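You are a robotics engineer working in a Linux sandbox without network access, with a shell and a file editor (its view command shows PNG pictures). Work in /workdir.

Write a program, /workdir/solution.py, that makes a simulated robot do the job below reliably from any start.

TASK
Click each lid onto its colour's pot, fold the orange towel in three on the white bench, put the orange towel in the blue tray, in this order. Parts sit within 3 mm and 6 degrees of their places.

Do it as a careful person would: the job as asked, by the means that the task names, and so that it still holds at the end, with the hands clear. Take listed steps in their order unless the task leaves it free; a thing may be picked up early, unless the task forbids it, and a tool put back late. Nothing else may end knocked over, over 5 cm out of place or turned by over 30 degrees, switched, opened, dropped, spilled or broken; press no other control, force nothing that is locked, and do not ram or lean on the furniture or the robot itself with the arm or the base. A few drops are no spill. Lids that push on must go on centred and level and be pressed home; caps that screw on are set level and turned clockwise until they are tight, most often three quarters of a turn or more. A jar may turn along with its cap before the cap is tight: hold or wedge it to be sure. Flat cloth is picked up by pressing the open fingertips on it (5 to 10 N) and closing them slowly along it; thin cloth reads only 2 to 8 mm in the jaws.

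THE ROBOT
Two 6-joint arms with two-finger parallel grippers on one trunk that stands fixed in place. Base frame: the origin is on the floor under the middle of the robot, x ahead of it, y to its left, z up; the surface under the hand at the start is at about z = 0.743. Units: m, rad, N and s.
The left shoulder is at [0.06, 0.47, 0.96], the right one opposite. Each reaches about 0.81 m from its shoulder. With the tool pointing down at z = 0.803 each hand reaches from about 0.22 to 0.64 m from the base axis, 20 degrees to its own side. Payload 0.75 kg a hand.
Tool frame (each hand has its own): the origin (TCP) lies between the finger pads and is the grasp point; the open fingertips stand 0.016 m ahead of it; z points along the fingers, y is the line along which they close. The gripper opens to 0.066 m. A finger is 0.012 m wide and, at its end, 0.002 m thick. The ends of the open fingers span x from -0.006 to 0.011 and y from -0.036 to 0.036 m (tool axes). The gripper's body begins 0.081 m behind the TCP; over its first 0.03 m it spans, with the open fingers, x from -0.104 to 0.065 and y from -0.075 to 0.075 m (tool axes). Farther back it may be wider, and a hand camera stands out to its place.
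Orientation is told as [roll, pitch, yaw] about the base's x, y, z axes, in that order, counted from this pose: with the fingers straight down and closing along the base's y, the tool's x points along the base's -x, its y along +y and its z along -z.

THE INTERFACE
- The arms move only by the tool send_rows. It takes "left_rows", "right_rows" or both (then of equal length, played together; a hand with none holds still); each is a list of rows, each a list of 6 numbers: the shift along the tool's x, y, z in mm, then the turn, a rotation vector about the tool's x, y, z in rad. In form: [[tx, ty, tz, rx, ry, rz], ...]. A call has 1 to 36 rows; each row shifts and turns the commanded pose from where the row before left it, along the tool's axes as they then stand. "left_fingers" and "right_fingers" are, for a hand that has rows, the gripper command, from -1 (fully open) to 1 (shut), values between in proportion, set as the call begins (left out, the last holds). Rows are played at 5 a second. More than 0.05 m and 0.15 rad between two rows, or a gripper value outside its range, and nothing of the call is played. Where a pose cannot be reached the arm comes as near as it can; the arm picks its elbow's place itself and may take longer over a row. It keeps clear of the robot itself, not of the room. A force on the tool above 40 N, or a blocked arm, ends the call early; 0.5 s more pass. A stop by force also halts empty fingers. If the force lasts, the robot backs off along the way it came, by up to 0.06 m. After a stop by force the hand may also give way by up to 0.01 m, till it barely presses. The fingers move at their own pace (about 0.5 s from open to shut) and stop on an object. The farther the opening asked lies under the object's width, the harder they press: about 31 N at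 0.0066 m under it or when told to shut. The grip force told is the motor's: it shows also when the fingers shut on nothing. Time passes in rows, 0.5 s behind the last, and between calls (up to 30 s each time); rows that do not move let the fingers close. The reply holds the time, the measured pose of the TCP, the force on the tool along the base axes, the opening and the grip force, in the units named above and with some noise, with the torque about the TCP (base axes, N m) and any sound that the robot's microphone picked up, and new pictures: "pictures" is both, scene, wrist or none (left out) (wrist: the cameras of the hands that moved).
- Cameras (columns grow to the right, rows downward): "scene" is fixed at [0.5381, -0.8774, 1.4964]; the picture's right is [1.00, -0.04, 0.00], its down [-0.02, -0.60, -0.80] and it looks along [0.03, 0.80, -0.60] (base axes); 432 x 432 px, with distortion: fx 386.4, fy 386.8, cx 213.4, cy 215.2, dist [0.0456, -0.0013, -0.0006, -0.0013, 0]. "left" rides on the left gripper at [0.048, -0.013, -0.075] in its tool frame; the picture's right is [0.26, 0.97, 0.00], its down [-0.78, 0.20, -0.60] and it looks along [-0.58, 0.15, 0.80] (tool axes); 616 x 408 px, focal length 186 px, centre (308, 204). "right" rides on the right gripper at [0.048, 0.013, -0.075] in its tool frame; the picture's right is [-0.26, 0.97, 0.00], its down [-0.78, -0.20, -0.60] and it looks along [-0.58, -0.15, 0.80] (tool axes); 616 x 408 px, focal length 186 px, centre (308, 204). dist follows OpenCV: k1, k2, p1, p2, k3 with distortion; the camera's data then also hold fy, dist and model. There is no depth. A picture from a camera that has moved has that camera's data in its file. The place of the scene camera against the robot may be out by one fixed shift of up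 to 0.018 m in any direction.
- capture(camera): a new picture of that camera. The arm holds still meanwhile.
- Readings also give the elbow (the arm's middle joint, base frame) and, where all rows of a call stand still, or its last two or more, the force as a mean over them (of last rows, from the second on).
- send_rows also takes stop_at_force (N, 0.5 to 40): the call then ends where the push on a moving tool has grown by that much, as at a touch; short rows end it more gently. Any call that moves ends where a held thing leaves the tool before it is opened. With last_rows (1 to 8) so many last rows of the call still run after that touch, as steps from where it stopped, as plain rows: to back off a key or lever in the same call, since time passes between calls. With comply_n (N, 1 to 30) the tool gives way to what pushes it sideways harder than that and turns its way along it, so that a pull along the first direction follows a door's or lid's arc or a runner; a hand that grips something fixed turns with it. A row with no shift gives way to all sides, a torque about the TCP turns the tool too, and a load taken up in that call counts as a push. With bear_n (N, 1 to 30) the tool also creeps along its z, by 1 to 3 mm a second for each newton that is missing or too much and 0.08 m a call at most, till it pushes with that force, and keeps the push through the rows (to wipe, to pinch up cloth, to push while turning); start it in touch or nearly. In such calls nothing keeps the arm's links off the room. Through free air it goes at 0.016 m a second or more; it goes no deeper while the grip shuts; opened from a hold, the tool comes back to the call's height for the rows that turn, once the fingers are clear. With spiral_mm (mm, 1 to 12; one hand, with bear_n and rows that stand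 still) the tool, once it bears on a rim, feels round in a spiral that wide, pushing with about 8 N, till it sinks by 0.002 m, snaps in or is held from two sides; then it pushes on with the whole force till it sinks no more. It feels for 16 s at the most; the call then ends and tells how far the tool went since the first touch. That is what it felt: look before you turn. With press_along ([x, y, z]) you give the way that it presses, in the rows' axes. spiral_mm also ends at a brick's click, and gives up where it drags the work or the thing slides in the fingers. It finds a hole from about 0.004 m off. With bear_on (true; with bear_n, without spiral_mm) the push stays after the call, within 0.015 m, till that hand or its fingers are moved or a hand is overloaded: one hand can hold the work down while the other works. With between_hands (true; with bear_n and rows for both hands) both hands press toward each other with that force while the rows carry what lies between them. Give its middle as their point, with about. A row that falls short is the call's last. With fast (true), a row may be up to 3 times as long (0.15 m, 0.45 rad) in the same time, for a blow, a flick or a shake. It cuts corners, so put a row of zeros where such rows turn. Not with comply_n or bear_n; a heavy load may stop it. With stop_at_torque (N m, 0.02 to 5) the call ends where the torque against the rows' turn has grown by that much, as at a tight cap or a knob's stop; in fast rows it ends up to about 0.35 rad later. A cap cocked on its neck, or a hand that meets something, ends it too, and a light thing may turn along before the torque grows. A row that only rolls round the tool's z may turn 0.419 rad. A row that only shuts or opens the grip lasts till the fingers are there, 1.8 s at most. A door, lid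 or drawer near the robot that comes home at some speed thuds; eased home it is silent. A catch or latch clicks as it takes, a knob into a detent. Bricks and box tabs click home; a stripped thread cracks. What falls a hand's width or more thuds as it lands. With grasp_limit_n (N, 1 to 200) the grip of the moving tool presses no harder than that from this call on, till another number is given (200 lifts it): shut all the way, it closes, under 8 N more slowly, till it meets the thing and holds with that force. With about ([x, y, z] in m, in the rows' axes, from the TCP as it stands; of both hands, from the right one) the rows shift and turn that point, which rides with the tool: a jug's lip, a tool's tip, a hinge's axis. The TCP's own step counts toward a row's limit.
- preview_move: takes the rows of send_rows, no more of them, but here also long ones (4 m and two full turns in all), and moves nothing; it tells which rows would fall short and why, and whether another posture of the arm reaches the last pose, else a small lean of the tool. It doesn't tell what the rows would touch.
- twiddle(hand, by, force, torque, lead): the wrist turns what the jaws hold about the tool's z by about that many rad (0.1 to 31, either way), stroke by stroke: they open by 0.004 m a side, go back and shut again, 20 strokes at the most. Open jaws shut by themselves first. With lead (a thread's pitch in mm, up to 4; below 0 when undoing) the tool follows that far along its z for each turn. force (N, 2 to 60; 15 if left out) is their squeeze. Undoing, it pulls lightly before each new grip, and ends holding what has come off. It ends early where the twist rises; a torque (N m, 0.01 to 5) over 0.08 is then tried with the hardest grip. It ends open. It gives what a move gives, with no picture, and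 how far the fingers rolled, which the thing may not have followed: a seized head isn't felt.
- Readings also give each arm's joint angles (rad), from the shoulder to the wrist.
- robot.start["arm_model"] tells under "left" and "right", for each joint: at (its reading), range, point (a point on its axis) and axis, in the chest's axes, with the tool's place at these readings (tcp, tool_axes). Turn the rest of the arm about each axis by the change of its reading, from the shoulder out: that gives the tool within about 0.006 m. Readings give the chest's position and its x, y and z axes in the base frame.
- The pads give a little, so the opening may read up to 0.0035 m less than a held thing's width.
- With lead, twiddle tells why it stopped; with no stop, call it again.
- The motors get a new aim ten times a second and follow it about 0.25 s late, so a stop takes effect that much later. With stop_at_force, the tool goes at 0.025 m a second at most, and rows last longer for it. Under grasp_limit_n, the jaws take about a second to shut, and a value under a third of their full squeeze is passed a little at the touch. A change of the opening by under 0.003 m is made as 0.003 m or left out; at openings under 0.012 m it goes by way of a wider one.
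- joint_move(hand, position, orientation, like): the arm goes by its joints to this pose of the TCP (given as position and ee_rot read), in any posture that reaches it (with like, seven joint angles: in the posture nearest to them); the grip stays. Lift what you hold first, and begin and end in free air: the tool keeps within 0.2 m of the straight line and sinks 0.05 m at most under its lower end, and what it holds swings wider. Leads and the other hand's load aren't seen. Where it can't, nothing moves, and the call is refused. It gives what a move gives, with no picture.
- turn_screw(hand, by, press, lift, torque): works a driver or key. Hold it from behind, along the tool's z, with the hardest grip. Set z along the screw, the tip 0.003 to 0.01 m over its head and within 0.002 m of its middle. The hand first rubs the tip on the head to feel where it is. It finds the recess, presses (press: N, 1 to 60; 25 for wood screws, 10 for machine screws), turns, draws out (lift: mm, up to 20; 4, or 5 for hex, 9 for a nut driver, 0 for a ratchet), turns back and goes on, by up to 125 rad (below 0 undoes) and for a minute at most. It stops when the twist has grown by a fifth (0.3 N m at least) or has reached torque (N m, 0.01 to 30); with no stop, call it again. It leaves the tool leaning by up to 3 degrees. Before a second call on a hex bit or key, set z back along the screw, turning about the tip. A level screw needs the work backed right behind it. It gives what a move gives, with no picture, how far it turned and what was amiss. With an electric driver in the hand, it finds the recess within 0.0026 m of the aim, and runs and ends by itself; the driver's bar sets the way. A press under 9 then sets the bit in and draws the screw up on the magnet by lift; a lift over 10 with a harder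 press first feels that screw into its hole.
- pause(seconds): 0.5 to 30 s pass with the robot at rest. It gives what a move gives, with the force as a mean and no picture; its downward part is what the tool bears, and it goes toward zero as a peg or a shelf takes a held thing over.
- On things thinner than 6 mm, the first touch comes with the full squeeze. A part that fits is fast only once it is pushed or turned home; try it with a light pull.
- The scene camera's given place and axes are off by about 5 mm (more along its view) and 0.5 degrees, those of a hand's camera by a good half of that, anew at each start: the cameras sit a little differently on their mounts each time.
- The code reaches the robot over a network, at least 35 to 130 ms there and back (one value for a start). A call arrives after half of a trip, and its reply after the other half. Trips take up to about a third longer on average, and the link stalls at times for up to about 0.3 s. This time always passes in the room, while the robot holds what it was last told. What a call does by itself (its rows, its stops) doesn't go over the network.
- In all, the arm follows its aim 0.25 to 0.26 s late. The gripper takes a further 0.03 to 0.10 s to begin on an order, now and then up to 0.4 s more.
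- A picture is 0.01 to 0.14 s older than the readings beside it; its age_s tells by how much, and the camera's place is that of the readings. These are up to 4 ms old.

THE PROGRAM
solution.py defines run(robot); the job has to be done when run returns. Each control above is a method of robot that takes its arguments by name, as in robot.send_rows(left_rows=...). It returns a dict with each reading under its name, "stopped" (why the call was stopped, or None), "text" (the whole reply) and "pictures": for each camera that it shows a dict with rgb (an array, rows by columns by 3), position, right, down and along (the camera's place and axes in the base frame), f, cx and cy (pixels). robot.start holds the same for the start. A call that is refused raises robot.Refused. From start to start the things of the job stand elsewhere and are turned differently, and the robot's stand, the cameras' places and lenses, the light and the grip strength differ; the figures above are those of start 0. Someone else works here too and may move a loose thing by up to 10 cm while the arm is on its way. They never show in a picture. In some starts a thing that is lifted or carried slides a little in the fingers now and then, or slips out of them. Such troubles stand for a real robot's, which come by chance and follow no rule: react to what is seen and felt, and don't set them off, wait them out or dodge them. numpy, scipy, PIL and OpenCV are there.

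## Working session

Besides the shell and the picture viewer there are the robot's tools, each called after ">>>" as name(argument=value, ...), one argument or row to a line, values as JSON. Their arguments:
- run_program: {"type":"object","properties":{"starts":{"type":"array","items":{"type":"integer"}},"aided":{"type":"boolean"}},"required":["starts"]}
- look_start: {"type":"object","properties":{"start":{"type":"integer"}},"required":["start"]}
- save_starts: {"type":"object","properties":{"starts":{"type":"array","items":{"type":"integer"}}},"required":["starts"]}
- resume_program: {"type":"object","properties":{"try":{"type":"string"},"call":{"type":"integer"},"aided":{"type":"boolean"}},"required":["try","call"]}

Start 0 reads:
time: 0.0
left_position: [0.3332, 0.3967, 1.0066]
left_ee_rot: [0.005, 0.014, 0.0]
left_force: [0.1, 0.9, 0.3]
left_torque: [0.0, 0.02, -0.01]
left_opening: 0.066
left_finger_force: 0.0
left_joint angles: [0.262, -0.222, 0.0, 1.993, -0.002, 1.388, 0.262]
left_elbow: [0.052, 0.4719, 1.2659]
right_position: [0.3522, 0.0155, 0.9622]
right_ee_rot: [-0.015, 0.012, 0.003]
right_force: [-1.3, -1.7, -1.0]
right_torque: [0.07, -0.06, 0.01]
right_opening: 0.066
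right_finger_force: 0.1
right_joint angles: [1.028, 0.995, 0.0, 0.276, 0.002, 1.89, 1.025]
right_elbow: [0.2072, -0.227, 1.0732]
chest position: [0.0, -0.0, 0.9599]
chest axes: [[1.0, 0.0, 0.0], [0.0, 1.0, 0.0], [0.0, 0.0, 1.0]]
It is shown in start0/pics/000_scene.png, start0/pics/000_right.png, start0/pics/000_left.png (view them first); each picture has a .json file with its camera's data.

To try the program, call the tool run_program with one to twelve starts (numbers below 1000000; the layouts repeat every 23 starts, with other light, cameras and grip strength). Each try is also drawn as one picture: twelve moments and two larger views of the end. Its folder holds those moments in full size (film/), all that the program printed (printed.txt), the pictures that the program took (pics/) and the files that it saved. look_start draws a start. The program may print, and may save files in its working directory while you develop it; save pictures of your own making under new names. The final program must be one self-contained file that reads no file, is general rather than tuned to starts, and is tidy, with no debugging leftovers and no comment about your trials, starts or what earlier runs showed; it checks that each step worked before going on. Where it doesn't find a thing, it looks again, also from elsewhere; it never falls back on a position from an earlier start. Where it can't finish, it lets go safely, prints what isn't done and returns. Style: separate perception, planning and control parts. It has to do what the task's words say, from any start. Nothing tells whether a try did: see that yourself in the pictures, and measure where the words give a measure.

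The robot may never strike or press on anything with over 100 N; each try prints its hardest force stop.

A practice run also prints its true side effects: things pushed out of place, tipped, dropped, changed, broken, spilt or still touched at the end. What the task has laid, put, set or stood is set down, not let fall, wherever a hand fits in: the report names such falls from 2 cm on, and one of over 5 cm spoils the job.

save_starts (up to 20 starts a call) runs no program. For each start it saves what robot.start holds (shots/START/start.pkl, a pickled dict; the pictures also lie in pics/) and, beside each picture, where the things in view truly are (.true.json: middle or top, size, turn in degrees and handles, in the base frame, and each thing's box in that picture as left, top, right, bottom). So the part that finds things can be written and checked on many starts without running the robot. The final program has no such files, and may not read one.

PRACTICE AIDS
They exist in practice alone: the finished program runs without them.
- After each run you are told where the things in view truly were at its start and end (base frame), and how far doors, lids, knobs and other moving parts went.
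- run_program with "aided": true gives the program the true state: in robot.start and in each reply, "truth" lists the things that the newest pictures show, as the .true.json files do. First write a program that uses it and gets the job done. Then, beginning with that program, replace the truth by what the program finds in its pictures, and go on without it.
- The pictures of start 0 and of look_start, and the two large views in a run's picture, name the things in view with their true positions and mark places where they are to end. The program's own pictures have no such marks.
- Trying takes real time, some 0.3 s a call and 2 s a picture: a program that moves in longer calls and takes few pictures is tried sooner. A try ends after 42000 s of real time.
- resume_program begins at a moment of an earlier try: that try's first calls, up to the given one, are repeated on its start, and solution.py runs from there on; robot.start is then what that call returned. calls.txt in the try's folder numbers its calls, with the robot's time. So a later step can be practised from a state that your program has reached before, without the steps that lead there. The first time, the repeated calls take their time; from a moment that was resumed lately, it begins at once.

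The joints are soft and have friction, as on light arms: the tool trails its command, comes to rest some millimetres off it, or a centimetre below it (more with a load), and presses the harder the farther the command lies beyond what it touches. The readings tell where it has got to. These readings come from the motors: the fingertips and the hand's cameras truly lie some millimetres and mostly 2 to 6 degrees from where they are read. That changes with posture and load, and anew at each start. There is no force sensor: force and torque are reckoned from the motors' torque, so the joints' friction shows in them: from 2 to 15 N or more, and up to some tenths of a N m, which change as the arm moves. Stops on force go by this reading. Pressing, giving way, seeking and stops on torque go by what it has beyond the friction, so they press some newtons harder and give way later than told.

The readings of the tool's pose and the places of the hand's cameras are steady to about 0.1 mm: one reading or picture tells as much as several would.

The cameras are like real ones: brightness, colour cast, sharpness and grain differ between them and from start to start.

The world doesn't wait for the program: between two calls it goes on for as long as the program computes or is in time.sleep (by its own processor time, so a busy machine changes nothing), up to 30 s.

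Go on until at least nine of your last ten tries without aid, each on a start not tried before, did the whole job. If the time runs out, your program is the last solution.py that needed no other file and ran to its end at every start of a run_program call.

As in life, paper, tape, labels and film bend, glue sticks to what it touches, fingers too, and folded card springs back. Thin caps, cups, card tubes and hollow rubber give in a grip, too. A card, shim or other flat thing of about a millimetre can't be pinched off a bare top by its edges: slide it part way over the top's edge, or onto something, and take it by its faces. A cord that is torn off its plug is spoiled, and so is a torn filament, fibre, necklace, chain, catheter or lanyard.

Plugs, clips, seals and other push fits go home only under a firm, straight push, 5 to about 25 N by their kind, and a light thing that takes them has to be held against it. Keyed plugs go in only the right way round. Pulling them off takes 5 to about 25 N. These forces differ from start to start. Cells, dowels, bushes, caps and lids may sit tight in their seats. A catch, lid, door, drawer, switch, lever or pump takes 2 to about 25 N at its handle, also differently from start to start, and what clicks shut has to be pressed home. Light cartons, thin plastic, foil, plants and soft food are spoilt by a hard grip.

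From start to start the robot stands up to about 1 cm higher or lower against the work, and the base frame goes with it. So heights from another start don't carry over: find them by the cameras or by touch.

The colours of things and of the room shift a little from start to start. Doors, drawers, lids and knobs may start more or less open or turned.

```bash
cd /workdir && ls -laR . | head -50 && cat start0/pics/*.json; nproc; free -g; python3 -c "import cv2, numpy, scipy; print(cv2.__version__, numpy.__version__, scipy.__version__)"; pip list 2>/dev/null
```

```text
.:
total 16
drwxr-xr-x  4 agent agent 4096 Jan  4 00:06 .
drwxr-xr-x 22 root  root  4096 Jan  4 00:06 ..
drwxr-xr-x  2 agent agent 4096 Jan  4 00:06 pics
drwxr-xr-x  3 agent agent 4096 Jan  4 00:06 start0

./pics:
total 8
drwxr-xr-x 2 agent agent 4096 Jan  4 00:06 .
drwxr-xr-x 4 agent agent 4096 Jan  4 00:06 ..

./start0:
total 12
drwxr-xr-x 3 agent agent 4096 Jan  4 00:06 .
drwxr-xr-x 4 agent agent 4096 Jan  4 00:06 ..
drwxr-xr-x 2 agent agent 4096 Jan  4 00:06 pics

./start0/pics:
total 892
drwxr-xr-x 2 agent agent   4096 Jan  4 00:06 .
drwxr-xr-x 3 agent agent   4096 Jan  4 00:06 ..
-rw-r--r-- 1 agent agent    197 Jan  1  1970 000_left.json
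-rw-r--r-- 1 agent agent 315129 Jan  1  1970 000_left.png
-rw-r--r-- 1 agent agent    200 Jan  1  1970 000_right.json
-rw-r--r-- 1 agent agent 290812 Jan  1  1970 000_right.png
-rw-r--r-- 1 agent agent    273 Jan  1  1970 000_scene.json
-rw-r--r-- 1 agent agent 283884 Jan  1  1970 000_scene.png
{"position": [0.2854, 0.3843, 1.0816], "right": [-0.2562, 0.9666, 0.0093], "down": [0.7836, 0.2021, 0.5875], "along": [0.566, 0.1578, -0.8092], "f": 185.6, "cx": 308.0, "cy": 204.0, "age_s": 0.101}{"position": [0.3058, 0.0303, 1.0371], "right": [0.2511, 0.9678, -0.0182], "down": [0.7833, -0.1921, 0.5913], "along": [0.5687, -0.1626, -0.8063], "f": 185.6, "cx": 308.0, "cy": 204.0, "age_s": 0.099}{"position": [0.5381, -0.8774, 1.4964], "right": [0.9991, -0.0414, 0.0], "down": [-0.0248, -0.5995, -0.8], "along": [0.0331, 0.7993, -0.6], "f": 386.4, "cx": 213.4, "cy": 215.2, "fy": 386.8, "dist": [0.0456, -0.0013, -0.0006, -0.0013, 0], "model": "radial", "age_s": 0.108}2
               total        used        free      shared  buff/cache   available
Mem:               3           0           3           0           0           3
Swap:              0           0           0
4.12.0 2.3.5 1.16.1
```

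View /workdir/start0/pics/000_scene.png

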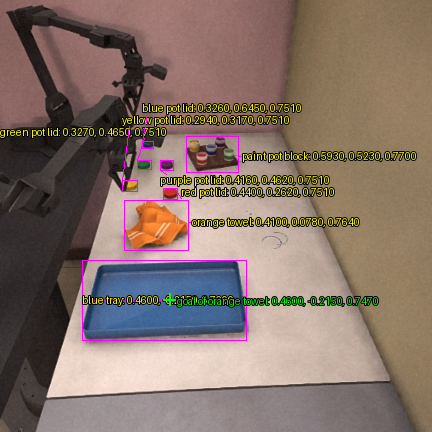

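View /workdir/start0/pics/000_right.png

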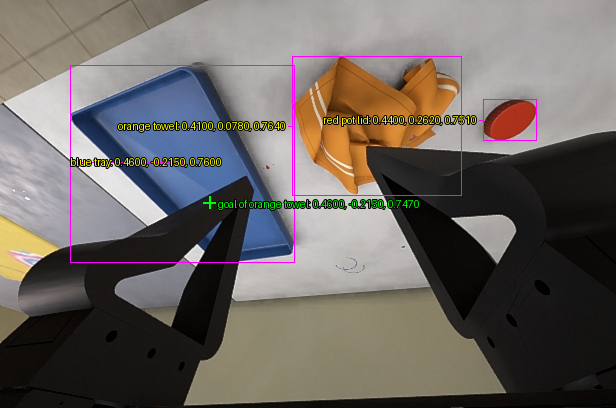

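View /workdir/start0/pics/000_left.png

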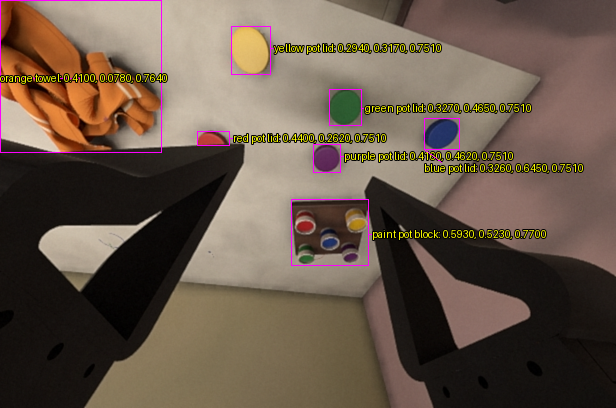

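>>> save_starts(
  starts=[0,1,2,3,4,5,6,7,8,9,10,11],
)

```text
shots/0: start.pkl, pics/000_scene.true.json, pics/000_right.true.json, pics/000_left.true.json
shots/1: start.pkl, pics/000_scene.true.json, pics/000_right.true.json, pics/000_left.true.json
shots/2: start.pkl, pics/000_scene.true.json, pics/000_right.true.json, pics/000_left.true.json
shots/3: start.pkl, pics/000_scene.true.json, pics/000_right.true.json, pics/000_left.true.json
shots/4: start.pkl, pics/000_scene.true.json, pics/000_right.true.json, pics/000_left.true.json
shots/5: start.pkl, pics/000_scene.true.json, pics/000_right.true.json, pics/000_left.true.json
shots/6: start.pkl, pics/000_scene.true.json, pics/000_right.true.json, pics/000_left.true.json
shots/7: start.pkl, pics/000_scene.true.json, pics/000_right.true.json, pics/000_left.true.json
shots/8: start.pkl, pics/000_scene.true.json, pics/000_right.true.json, pics/000_left.true.json
shots/9: start.pkl, pics/000_scene.true.json, pics/000_right.true.json, pics/000_left.true.json
shots/10: start.pkl, pics/000_scene.true.json, pics/000_right.true.json, pics/000_left.true.json
shots/11: start.pkl, pics/000_scene.true.json, pics/000_right.true.json, pics/000_left.true.json
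```

>>> look_start(
  start=1,
)

```text
time: 0.0
left_position: [0.3765, 0.3384, 1.069]
left_ee_rot: [0.003, 0.014, 0.0]
left_force: [0.9, 0.9, 0.5]
left_torque: [0.0, 0.02, 0.01]
left_opening: 0.066
left_finger_force: 0.0
left_joint angles: [0.393, -0.045, 0.0, 1.595, 0.002, 1.607, 0.391]
left_elbow: [0.102, 0.4519, 1.2621]
right_position: [0.2864, -0.0304, 1.0347]
right_ee_rot: [-0.017, 0.009, 0.005]
right_force: [0.8, 0.4, 0.2]
right_torque: [0.02, 0.0, 0.0]
right_opening: 0.066
right_finger_force: 0.1
right_joint angles: [1.096, 0.524, 0.0, 0.897, 0.0, 1.738, 1.089]
right_elbow: [0.1521, -0.2908, 1.1901]
chest position: [-0.0001, -0.0001, 0.96]
chest axes: [[1.0, 0.0, 0.0], [0.0, 1.0, 0.0], [0.0, 0.0, 1.0]]
pictures: runs/002_start1/pics/000_scene.png, runs/002_start1/pics/000_right.png, runs/002_start1/pics/000_left.png
```

>>> save_starts(
  starts=[12,13,14,15,16,17,18,19,20,21,22],
)

```text
shots/12: start.pkl, pics/000_scene.true.json, pics/000_right.true.json, pics/000_left.true.json
shots/13: start.pkl, pics/000_scene.true.json, pics/000_right.true.json, pics/000_left.true.json
shots/14: start.pkl, pics/000_scene.true.json, pics/000_right.true.json, pics/000_left.true.json
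shots/15: start.pkl, pics/000_scene.true.json, pics/000_right.true.json, pics/000_left.true.json
shots/16: start.pkl, pics/000_scene.true.json, pics/000_right.true.json, pics/000_left.true.json
shots/17: start.pkl, pics/000_scene.true.json, pics/000_right.true.json, pics/000_left.true.json
shots/18: start.pkl, pics/000_scene.true.json, pics/000_right.true.json, pics/000_left.true.json
shots/19: start.pkl, pics/000_scene.true.json, pics/000_right.true.json, pics/000_left.true.json
shots/20: start.pkl, pics/000_scene.true.json, pics/000_right.true.json, pics/000_left.true.json
shots/21: start.pkl, pics/000_scene.true.json, pics/000_right.true.json, pics/000_left.true.json
shots/22: start.pkl, pics/000_scene.true.json, pics/000_right.true.json, pics/000_left.true.json
```

```bash
cd /workdir && ls shots/0 shots/0/pics; cat shots/0/pics/000_scene.true.json; echo; cat shots/0/pics/000_left.true.json; echo; python3 -c "
import pickle
d=pickle.load(open('shots/0/start.pkl','rb'))
for k,v in d.items():
    if k!='pictures': print(k, repr(v))
for k,v in d['pictures'].items():
    print(k,{a:(b if a!='rgb' else b.shape) for a,b in v.items()})
"
```

```text
shots/0:
pics
start.pkl

shots/0/pics:
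000_left.json
000_left.png
000_left.true.json
000_right.json
000_right.png
000_right.true.json
000_scene.json
000_scene.png
000_scene.true.json
{"time_s": 0.0, "things": [{"name": "paint pot block", "centre": [0.593, 0.523, 0.77], "size": [0.17, 0.17, 0.054], "yaw": -75.0, "tilt": 0, "foot_top_z": [0.743, 0.797], "box": [186, 136, 238, 172]}, {"name": "purple pot lid", "centre": [0.416, 0.462, 0.751], "size": [0.049, 0.049, 0.016], "yaw": -50.0, "tilt": 0, "foot_top_z": [0.743, 0.759], "box": [160, 160, 173, 170]}, {"name": "green pot lid", "centre": [0.327, 0.465, 0.751], "size": [0.049, 0.049, 0.016], "yaw": -26.0, "tilt": 0, "foot_top_z": [0.743, 0.759], "box": [137, 160, 151, 169]}, {"name": "yellow pot lid", "centre": [0.294, 0.317, 0.751], "size": [0.049, 0.049, 0.016], "yaw": -70.0, "tilt": 0, "foot_top_z": [0.743, 0.759], "box": [122, 180, 137, 191]}, {"name": "red pot lid", "centre": [0.44, 0.262, 0.751], "size": [0.049, 0.049, 0.016], "yaw": -49.0, "tilt": 0, "foot_top_z": [0.743, 0.759], "box": [163, 188, 177, 199]}, {"name": "blue pot lid", "centre": [0.326, 0.645, 0.751], "size": [0.049, 0.049, 0.016], "yaw": -100.0, "tilt": 0, "foot_top_z": [0.743, 0.759], "box": [142, 141, 153, 148]}, {"name": "orange towel", "centre": [0.41, 0.078, 0.764], "corners": [[0.313, 0.053, 0.755], [0.349, -0.019, 0.744], [0.506, 0.049, 0.753], [0.386, 0.184, 0.744]], "top_z": 0.796, "own_corners": [[0.346, 0.13, 0.744], [0.428, 0.164, 0.769], [0.502, 0.103, 0.744], [0.349, -0.019, 0.744]], "lies_open": 0.22, "box": [124, 200, 188, 250]}, {"name": "white bench", "top": [0.574, 0.157, 0.743], "size": [1.18, 0.68], "yaw": -89.0}, {"name": "blue tray", "top": [0.46, -0.215, 0.747], "size": [0.2, 0.36], "yaw": -89.0}, {"name": "blue tray", "centre": [0.46, -0.215, 0.76], "size": [0.21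, 0.37, 0.035], "yaw": -89.0, "tilt": 0, "foot_top_z": [0.743, 0.778], "box": [82, 260, 246, 340]}]}
{"time_s": 0.0, "things": [{"name": "paint pot block", "centre": [0.593, 0.523, 0.77], "size": [0.17, 0.17, 0.054], "yaw": -75.0, "tilt": 0, "foot_top_z": [0.743, 0.797], "box": [291, 199, 368, 265]}, {"name": "purple pot lid", "centre": [0.416, 0.462, 0.751], "size": [0.049, 0.049, 0.016], "yaw": -50.0, "tilt": 0, "foot_top_z": [0.743, 0.759], "box": [313, 144, 340, 172]}, {"name": "green pot lid", "centre": [0.327, 0.465, 0.751], "size": [0.049, 0.049, 0.016], "yaw": -26.0, "tilt": 0, "foot_top_z": [0.743, 0.759], "box": [329, 89, 361, 125]}, {"name": "yellow pot lid", "centre": [0.294, 0.317, 0.751], "size": [0.049, 0.049, 0.016], "yaw": -70.0, "tilt": 0, "foot_top_z": [0.743, 0.759], "box": [231, 26, 270, 74]}, {"name": "red pot lid", "centre": [0.44, 0.262, 0.751], "size": [0.049, 0.049, 0.016], "yaw": -49.0, "tilt": 0, "foot_top_z": [0.743, 0.759], "box": [197, 131, 229, 145]}, {"name": "blue pot lid", "centre": [0.326, 0.645, 0.751], "size": [0.049, 0.049, 0.016], "yaw": -100.0, "tilt": 0, "foot_top_z": [0.743, 0.759], "box": [424, 118, 459, 149]}, {"name": "orange towel", "centre": [0.41, 0.078, 0.764], "corners": [[0.313, 0.053, 0.755], [0.349, -0.019, 0.744], [0.506, 0.049, 0.753], [0.386, 0.184, 0.744]], "top_z": 0.796, "own_corners": [[0.346, 0.13, 0.744], [0.428, 0.164, 0.769], [0.502, 0.103, 0.744], [0.349, -0.019, 0.744]], "lies_open": 0.22, "box": [0, 0, 161, 152]}, {"name": "white bench", "top": [0.574, 0.157, 0.743], "size": [1.18, 0.68], "yaw": -89.0}, {"name": "blue tray", "top": [0.46, -0.215, 0.747], "size": [0.2, 0.36], "yaw": -89.0}, {"name": "blue tray", "centre": [0.46, -0.215, 0.76], "size": [0.21, 0.37, 0.035], "yaw": -89.0, "tilt": 0, "foot_top_z":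 [0.743, 0.778]}]}
stopped None
text 'time: 0.0\nleft_position: [0.3332, 0.3967, 1.0066]\nleft_ee_rot: [0.005, 0.014, 0.0]\nleft_force: [0.1, 0.9, 0.3]\nleft_torque: [0.0, 0.02, -0.01]\nleft_opening: 0.066\nleft_finger_force: 0.0\nleft_joint angles: [0.262, -0.222, 0.0, 1.993, -0.002, 1.388, 0.262]\nleft_elbow: [0.052, 0.4719, 1.2659]\nright_position: [0.3522, 0.0155, 0.9622]\nright_ee_rot: [-0.015, 0.012, 0.003]\nright_force: [-1.3, -1.7, -1.0]\nright_torque: [0.07, -0.06, 0.01]\nright_opening: 0.066\nright_finger_force: 0.1\nright_joint angles: [1.028, 0.995, 0.0, 0.276, 0.002, 1.89, 1.025]\nright_elbow: [0.2072, -0.227, 1.0732]\nchest position: [0.0, -0.0, 0.9599]\nchest axes: [[1.0, 0.0, 0.0], [0.0, 1.0, 0.0], [0.0, 0.0, 1.0]]'
time 0.0
left_position [0.3332, 0.3967, 1.0066]
left_ee_rot [0.005, 0.014, 0.0]
left_force [0.1, 0.9, 0.3]
left_torque [0.0, 0.02, -0.01]
left_opening 0.066
left_finger_force 0.0
left_joint angles [0.262, -0.222, 0.0, 1.993, -0.002, 1.388, 0.262]
left_elbow [0.052, 0.4719, 1.2659]
right_position [0.3522, 0.0155, 0.9622]
right_ee_rot [-0.015, 0.012, 0.003]
right_force [-1.3, -1.7, -1.0]
right_torque [0.07, -0.06, 0.01]
right_opening 0.066
right_finger_force 0.1
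right_joint angles [1.028, 0.995, 0.0, 0.276, 0.002, 1.89, 1.025]
right_elbow [0.2072, -0.227, 1.0732]
chest position [0.0, -0.0, 0.9599]
chest axes [[1.0, 0.0, 0.0], [0.0, 1.0, 0.0], [0.0, 0.0, 1.0]]
arm_model {'left': {'at': [0.2625, -0.22218, 0.0, 1.99229, -0.00157, 1.38684, 0.26162], 'range': [[-3.05433, 3.05433], [-1.81514, 1.22173], [0.0, 0.0], [0.03491, 3.10669], [-3.05433, 3.05433], [-1.8326, 2.19911], [-3.05433, 3.05433]], 'point': [[0.06, 0.47, -0.048], [0.06, 0.47, 0.0], [0.06, 0.47, 0.0], [0.0523, 0.4721, 0.3057], [0.2416, 0.4212, 0.2661], [0.3362, 0.3958, 0.2463], [0.3347, 0.3963, 0.1416]], 'axis': [[0.0, 0.0, -1.0], [0.2595, 0.9657, 0.0], [0.0, 0.0, 0.0], [0.2595, 0.9657, 0.0], [-0.9466, 0.2544, 0.1981], [0.2598, 0.9657, 0.0015], [0.0146, -0.0055, 0.9999]], 'slides': [False, False, False, False, False, False, False], 'tcp': [0.3334, 0.3969, 0.0466], 'tool_axes': [[-0.9999, 0.0004, 0.0138], [0.0005, 1.0, 0.0055], [-0.0138, 0.0055, -0.9999]]}, 'right': {'at': [1.02852, 0.99519, 0.0, 0.27611, 0.00209, 1.89072, 1.02398], 'range': [[-3.05433, 3.05433], [-1.81514, 1.22173], [0.0, 0.0], [0.03491, 3.10669], [-3.05433, 3.05433], [-1.8326, 2.19911], [-3.05433, 3.05433]], 'point': [[0.06, -0.47, -0.0481], [0.06, -0.47, 0.0], [0.06, -0.47, 0.0], [0.2066, -0.2267, 0.1133], [0.3052, -0.063, 0.1724], [0.3545, 0.0189, 0.2019], [0.3532, 0.0171, 0.0972]], 'axis': [[0.0, 0.0, 1.0], [-0.8566, 0.516, 0.0], [0.0, 0.0, 0.0], [-0.8566, 0.516, 0.0], [0.4931, 0.8184, 0.2951], [-0.8569, 0.5155, 0.0019], [-0.0122, -0.0164, -0.9998]], 'slides': [False, False, False, False, False, False, False], 'tcp': [0.3522, 0.0156, 0.0022], 'tool_axes': [[-0.9999, -0.0043, 0.0114], [-0.0045, 0.9999, -0.0164], [-0.0114, -0.0164, -0.9998]]}}
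scene {'position': array([ 0.5381, -0.8774,  1.4964]), 'right': array([ 0.9991, -0.0414,  0.    ]), 'down': array([-0.0248, -0.5995, -0.8   ]), 'along': array([ 0.0331,  0.7993, -0.6   ]), 'f': 386.4, 'cx': 213.4, 'cy': 215.2, 'fy': 386.8, 'dist': array([ 0.0456, -0.0013, -0.0006, -0.0013,  0.    ]), 'model': 'radial', 'age_s': 0.108, 'rgb': (432, 432, 3)}
right {'position': array([0.3058, 0.0303, 1.0371]), 'right': array([ 0.2511,  0.9678, -0.0182]), 'down': array([ 0.7833, -0.1921,  0.5913]), 'along': array([ 0.5687, -0.1626, -0.8063]), 'f': 185.6, 'cx': 308.0, 'cy': 204.0, 'age_s': 0.099, 'rgb': (408, 616, 3)}
left {'position': array([0.2854, 0.3843, 1.0816]), 'right': array([-0.2562,  0.9666,  0.0093]), 'down': array([0.7836, 0.2021, 0.5875]), 'along': array([ 0.566 ,  0.1578, -0.8092]), 'f': 185.6, 'cx': 308.0, 'cy': 204.0, 'age_s': 0.101, 'rgb': (408, 616, 3)}
```

```bash
cd /workdir && mkdir -p dev view && cat > dev/montage.py <<'E'
import pickle, numpy as np, cv2, json
for cam in ['scene','left','right']:
    ims=[]
    for s in range(23):
        d=pickle.load(open(f'shots/{s}/start.pkl','rb'))
        im=d['pictures'][cam]['rgb'][:,:,::-1].copy()
        cv2.putText(im,str(s),(5,25),0,0.8,(0,255,255),2)
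        ims.append(im)
    ims.append(np.zeros_like(ims[0]))
    for k in range(2):
        n=4 if cam=='scene' else 3
        sub=ims[k*12:k*12+12]
        cv2.imwrite(f'view/{cam}{k}.jpg',np.vstack([np.hstack(sub[i:i+n]) for i in range(0,12,n)]),[1,90])
for s in range(23):
    d=pickle.load(open(f'shots/{s}/start.pkl','rb'))
    T={}
    for cam in ['scene','left','right']:
        for t in json.load(open(f'shots/{s}/pics/000_{cam}.true.json'))['things']:
            T[t['name']+('T' if 'top' in t else '')]=t
    sc=d['pictures']['scene']
    print('==',s,'cam',sc['position'],sc['along'],sc['f'],'L',d['left_position'],'R',d['right_position'])
    for k,t in T.items():
        if 'lid' in k: print('  ',k.split()[0],t['centre'][:2],t['size'][0],t['size'][2],t['tilt'],end=';')
    print()
    for k,t in T.items():
        if 'lid' not in k and k!='blue trayT': print('  ',k,{a:b for a,b in t.items() if a not in('name','box','corners','own_corners','tilt')})
E
python3 dev/montage.py
```

```text
== 0 cam [ 0.5381 -0.8774  1.4964] [ 0.0331  0.7993 -0.6   ] 386.4 L [0.3332, 0.3967, 1.0066] R [0.3522, 0.0155, 0.9622]
   purple [0.416, 0.462] 0.049 0.016 0;   green [0.327, 0.465] 0.049 0.016 0;   yellow [0.294, 0.317] 0.049 0.016 0;   red [0.44, 0.262] 0.049 0.016 0;   blue [0.326, 0.645] 0.049 0.016 0;
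   paint pot block {'centre': [0.593, 0.523, 0.77], 'size': [0.17, 0.17, 0.054], 'yaw': -75.0, 'foot_top_z': [0.743, 0.797]}
   orange towel {'centre': [0.41, 0.078, 0.764], 'top_z': 0.796, 'lies_open': 0.22}
   white benchT {'top': [0.574, 0.157, 0.743], 'size': [1.18, 0.68], 'yaw': -89.0}
   blue tray {'centre': [0.46, -0.215, 0.76], 'size': [0.21, 0.37, 0.035], 'yaw': -89.0, 'foot_top_z': [0.743, 0.778]}
== 1 cam [ 0.7055 -0.8889  1.5587] [-0.1504  0.7102 -0.6878] 362.3 L [0.3765, 0.3384, 1.069] R [0.2864, -0.0304, 1.0347]
   purple [0.535, 0.299] 0.049 0.016 0;   green [0.413, 0.479] 0.049 0.016 0;   yellow [0.374, 0.105] 0.049 0.016 0;   red [0.375, 0.264] 0.049 0.016 0;   blue [0.318, 0.378] 0.049 0.016 0;
   paint pot block {'centre': [0.583, 0.497, 0.757], 'size': [0.17, 0.17, 0.054], 'yaw': 120.0, 'foot_top_z': [0.73, 0.784]}
   orange towel {'centre': [0.507, 0.033, 0.75], 'top_z': 0.806, 'lies_open': 0.25}
   white benchT {'top': [0.602, 0.08, 0.73], 'size': [1.18, 0.68], 'yaw': -88.0}
   blue tray {'centre': [0.494, -0.294, 0.748], 'size': [0.21, 0.37, 0.035], 'yaw': -88.0, 'foot_top_z': [0.73, 0.765]}
== 2 cam [ 0.7277 -0.7839  1.7435] [-0.2543  0.466  -0.8475] 345.3 L [0.3669, 0.2001, 1.0444] R [0.3421, -0.0836, 1.0]
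   purple [0.508, 0.126] 0.049 0.016 0;   green [0.362, 0.265] 0.049 0.016 0;   yellow [0.417, 0.475] 0.049 0.016 0;   red [0.33, 0.155] 0.049 0.016 0;   blue [0.35, 0.382] 0.049 0.016 0;
   paint pot block {'centre': [0.54, 0.273, 0.77], 'size': [0.17, 0.17, 0.054], 'yaw': -91.0, 'foot_top_z': [0.743, 0.797]}
   orange towel {'centre': [0.487, -0.022, 0.76], 'top_z': 0.806, 'lies_open': 0.27}
   white benchT {'top': [0.572, 0.022, 0.743], 'size': [1.18, 0.68], 'yaw': -94.0}
   blue tray {'centre': [0.426, -0.339, 0.761], 'size': [0.21, 0.37, 0.035], 'yaw': -94.0, 'foot_top_z': [0.743, 0.778]}
== 3 cam [ 0.7507 -0.9802  2.0245] [-0.2015  0.5544 -0.8075] 459.6 L [0.3982, 0.3838, 1.0294] R [0.3487, -0.044, 0.9989]
   purple [0.312, 0.243] 0.049 0.016 0;   green [0.449, 0.458] 0.049 0.016 0;   yellow [0.355, 0.417] 0.049 0.016 0;   red [0.467, 0.259] 0.049 0.016 0;   blue [0.371, 0.56] 0.049 0.016 0;
   paint pot block {'centre': [0.644, 0.385, 0.776], 'size': [0.17, 0.17, 0.054], 'yaw': -5.0, 'foot_top_z': [0.749, 0.803]}
   orange towel {'centre': [0.475, 0.085, 0.768], 'top_z': 0.801, 'lies_open': 0.28}
   white benchT {'top': [0.573, 0.055, 0.749], 'size': [1.18, 0.68], 'yaw': -91.0}
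   blue tray {'centre': [0.449, -0.314, 0.766], 'size': [0.21, 0.37, 0.035], 'yaw': -91.0, 'foot_top_z': [0.749, 0.784]}
== 4 cam [ 0.5282 -0.8427  1.7049] [ 0.0081  0.6387 -0.7694] 372.5 L [0.3283, 0.2592, 1.0748] R [0.3481, -0.0517, 1.0058]
   purple [0.364, 0.132] 0.049 0.016 0;   green [0.468, 0.438] 0.049 0.016 0;   yellow [0.578, 0.199] 0.049 0.016 0;   red [0.462, 0.213] 0.049 0.016 0;   blue [0.475, 0.345] 0.049 0.016 0;
   paint pot block {'centre': [0.74, 0.383, 0.768], 'size': [0.17, 0.17, 0.054], 'yaw': 101.0, 'foot_top_z': [0.741, 0.795]}
   orange towel {'centre': [0.525, -0.005, 0.761], 'top_z': 0.797, 'lies_open': 0.25}
   white benchT {'top': [0.595, 0.03, 0.741], 'size': [1.18, 0.68], 'yaw': -94.0}
   blue tray {'centre': [0.451, -0.331, 0.759], 'size': [0.21, 0.37, 0.035], 'yaw': -94.0, 'foot_top_z': [0.741, 0.776]}
== 5 cam [ 0.4498 -0.7321  1.8392] [ 0.0552  0.5385 -0.8408] 357.5 L [0.3807, 0.3156, 0.9912] R [0.2853, -0.0406, 1.0454]
   purple [0.556, 0.174] 0.049 0.016 0;   green [0.42, 0.333] 0.049 0.016 0;   yellow [0.309, 0.142] 0.049 0.016 0;   red [0.433, 0.142] 0.049 0.016 0;   blue [0.399, 0.439] 0.049 0.016 0;
   paint pot block {'centre': [0.616, 0.425, 0.771], 'size': [0.17, 0.17, 0.054], 'yaw': 161.0, 'foot_top_z': [0.744, 0.798]}
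   orange towel {'centre': [0.412, -0.048, 0.763], 'top_z': 0.801, 'lies_open': 0.28}
   white benchT {'top': [0.57, 0.001, 0.744], 'size': [1.18, 0.68], 'yaw': -97.0}
   blue tray {'centre': [0.407, -0.352, 0.761], 'size': [0.21, 0.37, 0.035], 'yaw': -97.0, 'foot_top_z': [0.744, 0.779]}
== 6 cam [ 0.2877 -0.7365  1.7805] [ 0.2512  0.5452 -0.7998] 375.6 L [0.3989, 0.2397, 1.0139] R [0.2802, -0.0644, 0.9523]
   purple [0.378, 0.528] 0.049 0.016 0;   green [0.417, 0.332] 0.049 0.016 0;   yellow [0.34, 0.203] 0.049 0.016 0;   red [0.483, 0.164] 0.049 0.016 0;   blue [0.588, 0.528] 0.049 0.016 0;
   paint pot block {'centre': [0.614, 0.322, 0.757], 'size': [0.17, 0.17, 0.054], 'yaw': -47.0, 'foot_top_z': [0.73, 0.784]}
   orange towel {'centre': [0.458, -0.009, 0.747], 'top_z': 0.789, 'lies_open': 0.33}
   white benchT {'top': [0.599, 0.019, 0.73], 'size': [1.18, 0.68], 'yaw': -96.0}
   blue tray {'centre': [0.442, -0.337, 0.748], 'size': [0.21, 0.37, 0.035], 'yaw': -96.0, 'foot_top_z': [0.73, 0.765]}
== 7 cam [ 0.4846 -1.5459  2.0426] [ 0.0336  0.7587 -0.6505] 577.2 L [0.3481, 0.2775, 1.0714] R [0.3378, -0.0991, 0.9946]
   purple [0.37, 0.071] 0.049 0.016 0;   green [0.422, 0.55] 0.049 0.016 0;   yellow [0.544, 0.142] 0.049 0.016 0;   red [0.529, 0.332] 0.049 0.016 0;   blue [0.433, 0.431] 0.049 0.016 0;
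   paint pot block {'centre': [0.717, 0.225, 0.768], 'size': [0.17, 0.17, 0.054], 'yaw': -129.0, 'foot_top_z': [0.741, 0.795]}
   orange towel {'centre': [0.559, -0.036, 0.762], 'top_z': 0.806, 'lies_open': 0.24}
   blue tray {'centre': [0.441, -0.34, 0.758], 'size': [0.21, 0.37, 0.035], 'yaw': -97.0, 'foot_top_z': [0.741, 0.776]}
== 8 cam [ 0.5597 -0.956   2.0603] [-0.0253  0.5777 -0.8158] 495.3 L [0.3495, 0.2836, 0.9762] R [0.2823, -0.0579, 1.0558]
   purple [0.498, 0.462] 0.049 0.016 0;   green [0.395, 0.451] 0.049 0.016 0;   yellow [0.407, 0.343] 0.049 0.016 0;   red [0.416, 0.175] 0.049 0.016 0;   blue [0.3, 0.323] 0.049 0.016 0;
   paint pot block {'centre': [0.637, 0.267, 0.76], 'size': [0.17, 0.17, 0.054], 'yaw': -135.0, 'foot_top_z': [0.733, 0.787]}
   orange towel {'centre': [0.523, 0.07, 0.753], 'top_z': 0.793, 'lies_open': 0.25}
   white benchT {'top': [0.578, 0.048, 0.733], 'size': [1.18, 0.68], 'yaw': -92.0}
   blue tray {'centre': [0.447, -0.318, 0.75], 'size': [0.21, 0.37, 0.035], 'yaw': -92.0, 'foot_top_z': [0.733, 0.768]}
== 9 cam [ 0.6918 -0.778   1.799 ] [-0.2319  0.4665 -0.8536] 308.3 L [0.3637, 0.2047, 1.0111] R [0.3445, -0.0706, 0.9842]
   purple [0.445, 0.219] 0.049 0.016 0;   green [0.351, 0.441] 0.049 0.016 0;   yellow [0.369, 0.253] 0.049 0.016 0;   red [0.532, 0.171] 0.049 0.016 0;   blue [0.371, 0.123] 0.049 0.016 0;
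   paint pot block {'centre': [0.591, 0.356, 0.765], 'size': [0.17, 0.17, 0.054], 'yaw': 152.0, 'foot_top_z': [0.738, 0.792]}
   orange towel {'centre': [0.491, -0.066, 0.758], 'top_z': 0.804, 'lies_open': 0.28}
   white benchT {'top': [0.573, -0.026, 0.738], 'size': [1.18, 0.68], 'yaw': -96.0}
   blue tray {'centre': [0.415, -0.381, 0.756], 'size': [0.21, 0.37, 0.035], 'yaw': -96.0, 'foot_top_z': [0.738, 0.773]}
== 10 cam [ 0.6969 -0.9352  1.545 ] [-0.215   0.6816 -0.6994] 354.2 L [0.3419, 0.2395, 1.0499] R [0.3477, -0.0524, 0.9606]
   purple [0.315, 0.451] 0.049 0.016 0;   green [0.437, 0.494] 0.049 0.016 0;   yellow [0.318, 0.134] 0.049 0.016 0;   red [0.41, 0.238] 0.049 0.016 0;   blue [0.291, 0.295] 0.049 0.016 0;
   paint pot block {'centre': [0.61, 0.273, 0.767], 'size': [0.17, 0.17, 0.054], 'yaw': -174.0, 'foot_top_z': [0.74, 0.794]}
   orange towel {'centre': [0.462, -0.019, 0.76], 'top_z': 0.805, 'lies_open': 0.28}
   white benchT {'top': [0.571, 0.039, 0.74], 'size': [1.18, 0.68], 'yaw': -92.0}
   blue tray {'centre': [0.435, -0.326, 0.758], 'size': [0.21, 0.37, 0.035], 'yaw': -92.0, 'foot_top_z': [0.74, 0.775]}
== 11 cam [ 0.5356 -1.0326  1.496 ] [-0.0404  0.7737 -0.6322] 374.8 L [0.3997, 0.2669, 1.0455] R [0.3499, -0.0376, 0.9624]
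   purple [0.35, 0.256] 0.049 0.016 0;   green [0.466, 0.391] 0.049 0.016 0;   yellow [0.386, 0.491] 0.049 0.016 0;   red [0.522, 0.12] 0.049 0.016 0;   blue [0.428, 0.272] 0.049 0.016 0;
   paint pot block {'centre': [0.645, 0.419, 0.769], 'size': [0.17, 0.17, 0.054], 'yaw': -58.0, 'foot_top_z': [0.742, 0.796]}
   orange towel {'centre': [0.503, -0.055, 0.762], 'top_z': 0.801, 'lies_open': 0.26}
   white benchT {'top': [0.574, -0.013, 0.742], 'size': [1.18, 0.68], 'yaw': -97.0}
   blue tray {'centre': [0.412, -0.367, 0.76], 'size': [0.21, 0.37, 0.035], 'yaw': -97.0, 'foot_top_z': [0.742, 0.777]}
== 12 cam [ 0.55   -0.7684  1.8415] [ 0.06    0.5475 -0.8347] 368.4 L [0.3608, 0.2099, 1.0061] R [0.3437, -0.0754, 1.0191]
   purple [0.427, 0.217] 0.049 0.016 0;   green [0.416, 0.434] 0.049 0.016 0;   yellow [0.4, 0.015] 0.049 0.016 0;   red [0.633, 0.181] 0.049 0.016 0;   blue [0.428, 0.342] 0.049 0.016 0;
   paint pot block {'centre': [0.594, 0.399, 0.775], 'size': [0.17, 0.17, 0.054], 'yaw': 12.0, 'foot_top_z': [0.748, 0.802]}
   orange towel {'centre': [0.593, -0.079, 0.769], 'top_z': 0.806, 'lies_open': 0.23}
   white benchT {'top': [0.663, -0.021, 0.748], 'size': [1.18, 0.68], 'yaw': -95.0}
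   blue tray {'centre': [0.513, -0.38, 0.765], 'size': [0.21, 0.37, 0.035], 'yaw': -95.0, 'foot_top_z': [0.748, 0.783]}
== 13 cam [ 0.5412 -1.0239  1.9434] [-0.0139  0.663  -0.7485] 499.5 L [0.3757, 0.3261, 1.0416] R [0.3507, -0.0278, 0.9592]
   purple [0.389, 0.53] 0.049 0.016 0;   green [0.386, 0.403] 0.049 0.016 0;   yellow [0.389, 0.633] 0.049 0.016 0;   red [0.449, 0.264] 0.049 0.016 0;   blue [0.39, 0.178] 0.049 0.016 0;
   paint pot block {'centre': [0.612, 0.447, 0.766], 'size': [0.17, 0.17, 0.054], 'yaw': 90.0, 'foot_top_z': [0.739, 0.793]}
   orange towel {'centre': [0.555, 0.093, 0.762], 'top_z': 0.804, 'lies_open': 0.25}
   blue tray {'centre': [0.436, -0.249, 0.757], 'size': [0.21, 0.37, 0.035], 'yaw': -96.0, 'foot_top_z': [0.739, 0.774]}
== 14 cam [ 0.4812 -1.105   1.9052] [ 0.058   0.7015 -0.7103] 536.8 L [0.3805, 0.3374, 1.0548] R [0.2874, 0.0029, 0.9504]
   purple [0.427, 0.362] 0.049 0.016 0;   green [0.313, 0.559] 0.049 0.016 0;   yellow [0.278, 0.185] 0.049 0.016 0;   red [0.495, 0.213] 0.049 0.016 0;   blue [0.33, 0.27] 0.049 0.016 0;
   paint pot block {'centre': [0.617, 0.424, 0.757], 'size': [0.17, 0.17, 0.054], 'yaw': 118.0, 'foot_top_z': [0.73, 0.784]}
   orange towel {'centre': [0.448, 0.033, 0.749], 'top_z': 0.789, 'lies_open': 0.28}
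   white benchT {'top': [0.565, 0.056, 0.73], 'size': [1.18, 0.68], 'yaw': -90.0}
   blue tray {'centre': [0.442, -0.313, 0.748], 'size': [0.21, 0.37, 0.035], 'yaw': -90.0, 'foot_top_z': [0.73, 0.765]}
== 15 cam [ 0.7553 -0.5651  1.8779] [-0.2474  0.3671 -0.8967] 305.6 L [0.4178, 0.3746, 1.0104] R [0.2886, -0.0093, 1.0462]
   purple [0.557, 0.283] 0.049 0.016 0;   green [0.521, 0.55] 0.049 0.016 0;   yellow [0.612, 0.194] 0.049 0.016 0;   red [0.412, 0.204] 0.049 0.016 0;   blue [0.369, 0.639] 0.049 0.016 0;
   paint pot block {'centre': [0.657, 0.445, 0.762], 'size': [0.17, 0.17, 0.054], 'yaw': -88.0, 'foot_top_z': [0.735, 0.789]}
   orange towel {'centre': [0.471, 0.035, 0.754], 'top_z': 0.794, 'lies_open': 0.28}
   white benchT {'top': [0.592, 0.067, 0.735], 'size': [1.18, 0.68], 'yaw': -96.0}
   blue tray {'centre': [0.437, -0.29, 0.752], 'size': [0.21, 0.37, 0.035], 'yaw': -96.0, 'foot_top_z': [0.735, 0.77]}
== 16 cam [ 0.7501 -1.162   1.7793] [-0.1831  0.7225 -0.6667] 503.2 L [0.324, 0.331, 1.0929] R [0.3518, -0.0087, 0.9642]
   purple [0.447, 0.333] 0.049 0.016 0;   green [0.376, 0.488] 0.049 0.016 0;   yellow [0.305, 0.178] 0.049 0.016 0;   red [0.439, 0.205] 0.049 0.016 0;   blue [0.461, 0.461] 0.049 0.016 0;
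   paint pot block {'centre': [0.665, 0.34, 0.772], 'size': [0.17, 0.17, 0.054], 'yaw': 72.0, 'foot_top_z': [0.745, 0.799]}
   orange towel {'centre': [0.433, 0.044, 0.764], 'top_z': 0.803, 'lies_open': 0.29}
   white benchT {'top': [0.584, 0.079, 0.745], 'size': [1.18, 0.68], 'yaw': -92.0}
   blue tray {'centre': [0.453, -0.287, 0.762], 'size': [0.21, 0.37, 0.035], 'yaw': -92.0, 'foot_top_z': [0.745, 0.78]}
== 17 cam [ 0.5836 -1.0618  1.9205] [-0.0612  0.6701 -0.7398] 486.6 L [0.4245, 0.423, 1.0601] R [0.3511, -0.0102, 0.9562]
   purple [0.487, 0.587] 0.049 0.016 0;   green [0.352, 0.141] 0.049 0.016 0;   yellow [0.555, 0.301] 0.049 0.016 0;   red [0.316, 0.473] 0.049 0.016 0;   blue [0.383, 0.362] 0.049 0.016 0;
   paint pot block {'centre': [0.634, 0.457, 0.763], 'size': [0.17, 0.17, 0.054], 'yaw': -110.0, 'foot_top_z': [0.736, 0.79]}
   orange towel {'centre': [0.468, 0.051, 0.754], 'top_z': 0.793, 'lies_open': 0.29}
   white benchT {'top': [0.582, 0.085, 0.736], 'size': [1.18, 0.68], 'yaw': -95.0}
   blue tray {'centre': [0.431, -0.273, 0.754], 'size': [0.21, 0.37, 0.035], 'yaw': -95.0, 'foot_top_z': [0.736, 0.771]}
== 18 cam [ 0.581  -0.8993  1.6108] [-0.0477  0.7017 -0.7109] 358.1 L [0.3455, 0.2346, 1.073] R [0.3525, -0.0199, 1.0078]
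   purple [0.464, 0.325] 0.049 0.016 0;   green [0.66, 0.163] 0.049 0.016 0;   yellow [0.459, 0.241] 0.049 0.016 0;   red [0.321, 0.252] 0.049 0.016 0;   blue [0.419, 0.451] 0.049 0.016 0;
   paint pot block {'centre': [0.67, 0.473, 0.773], 'size': [0.17, 0.17, 0.054], 'yaw': -179.0, 'foot_top_z': [0.746, 0.8]}
   orange towel {'centre': [0.569, 0.026, 0.765], 'top_z': 0.809, 'lies_open': 0.28}
   blue tray {'centre': [0.46, -0.304, 0.763], 'size': [0.21, 0.37, 0.035], 'yaw': -96.0, 'foot_top_z': [0.746, 0.781]}
== 19 cam [ 0.454  -0.7538  1.7454] [ 0.1269  0.6295 -0.7666] 408.5 L [0.3953, 0.4498, 1.0712] R [0.3519, -0.0216, 0.9701]
   purple [0.555, 0.588] 0.049 0.016 0;   green [0.557, 0.281] 0.049 0.016 0;   yellow [0.386, 0.393] 0.049 0.016 0;   red [0.376, 0.521] 0.049 0.016 0;   blue [0.466, 0.223] 0.049 0.016 0;
   paint pot block {'centre': [0.711, 0.432, 0.777], 'size': [0.17, 0.17, 0.054], 'yaw': 78.0, 'foot_top_z': [0.75, 0.804]}
   orange towel {'centre': [0.536, 0.088, 0.769], 'top_z': 0.81, 'lies_open': 0.32}
   white benchT {'top': [0.603, 0.093, 0.75], 'size': [1.18, 0.68], 'yaw': -95.0}
   blue tray {'centre': [0.451, -0.265, 0.767], 'size': [0.21, 0.37, 0.035], 'yaw': -95.0, 'foot_top_z': [0.75, 0.785]}
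== 20 cam [ 0.6288 -0.6222  1.8768] [-0.1448  0.3966 -0.9065] 345.3 L [0.443, 0.3333, 0.9972] R [0.3496, -0.0324, 0.9688]
   purple [0.294, 0.403] 0.049 0.016 0;   green [0.351, 0.296] 0.049 0.016 0;   yellow [0.286, 0.191] 0.049 0.016 0;   red [0.497, 0.164] 0.049 0.016 0;   blue [0.448, 0.502] 0.049 0.016 0;
   paint pot block {'centre': [0.645, 0.388, 0.776], 'size': [0.17, 0.17, 0.054], 'yaw': -6.0, 'foot_top_z': [0.749, 0.803]}
   orange towel {'centre': [0.409, 0.006, 0.767], 'top_z': 0.81, 'lies_open': 0.29}
   white benchT {'top': [0.568, 0.061, 0.749], 'size': [1.18, 0.68], 'yaw': -91.0}
   blue tray {'centre': [0.444, -0.307, 0.766], 'size': [0.21, 0.37, 0.035], 'yaw': -91.0, 'foot_top_z': [0.749, 0.784]}
== 21 cam [ 0.5663 -0.9208  1.6479] [-0.0512  0.6748 -0.7362] 366.1 L [0.3493, 0.2304, 1.0821] R [0.3503, -0.037, 1.0042]
   purple [0.289, 0.206] 0.049 0.016 0;   green [0.395, 0.54] 0.049 0.016 0;   yellow [0.332, 0.079] 0.049 0.016 0;   red [0.556, 0.105] 0.049 0.016 0;   blue [0.303, 0.348] 0.049 0.016 0;
   paint pot block {'centre': [0.472, 0.354, 0.774], 'size': [0.17, 0.17, 0.054], 'yaw': 14.0, 'foot_top_z': [0.747, 0.801]}
   orange towel {'centre': [0.484, 0.031, 0.766], 'top_z': 0.805, 'lies_open': 0.28}
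   white benchT {'top': [0.581, 0.003, 0.747], 'size': [1.18, 0.68], 'yaw': -93.0}
   blue tray {'centre': [0.442, -0.36, 0.765], 'size': [0.21, 0.37, 0.035], 'yaw': -93.0, 'foot_top_z': [0.747, 0.782]}
== 22 cam [ 0.6309 -0.9314  1.6893] [-0.0603  0.8075 -0.5867] 547.1 L [0.3672, 0.4649, 1.0456] R [0.2853, 0.0382, 0.9678]
   purple [0.262, 0.604] 0.049 0.016 0;   green [0.304, 0.9] 0.049 0.016 0;   yellow [0.334, 0.625] 0.049 0.016 0;   red [0.533, 0.561] 0.049 0.016 0;   blue [0.327, 0.807] 0.049 0.016 0;
   paint pot block {'centre': [0.526, 0.763, 0.775], 'size': [0.17, 0.17, 0.054], 'yaw': 160.0, 'foot_top_z': [0.748, 0.802]}
   orange towel {'centre': [0.497, 0.308, 0.768], 'top_z': 0.806, 'lies_open': 0.26}
   white benchT {'top': [0.547, 0.371, 0.748], 'size': [1.18, 0.68], 'yaw': -88.0}
   blue tray {'centre': [0.44, -0.002, 0.766], 'size': [0.21, 0.37, 0.035], 'yaw': -88.0, 'foot_top_z': [0.748, 0.783]}
```

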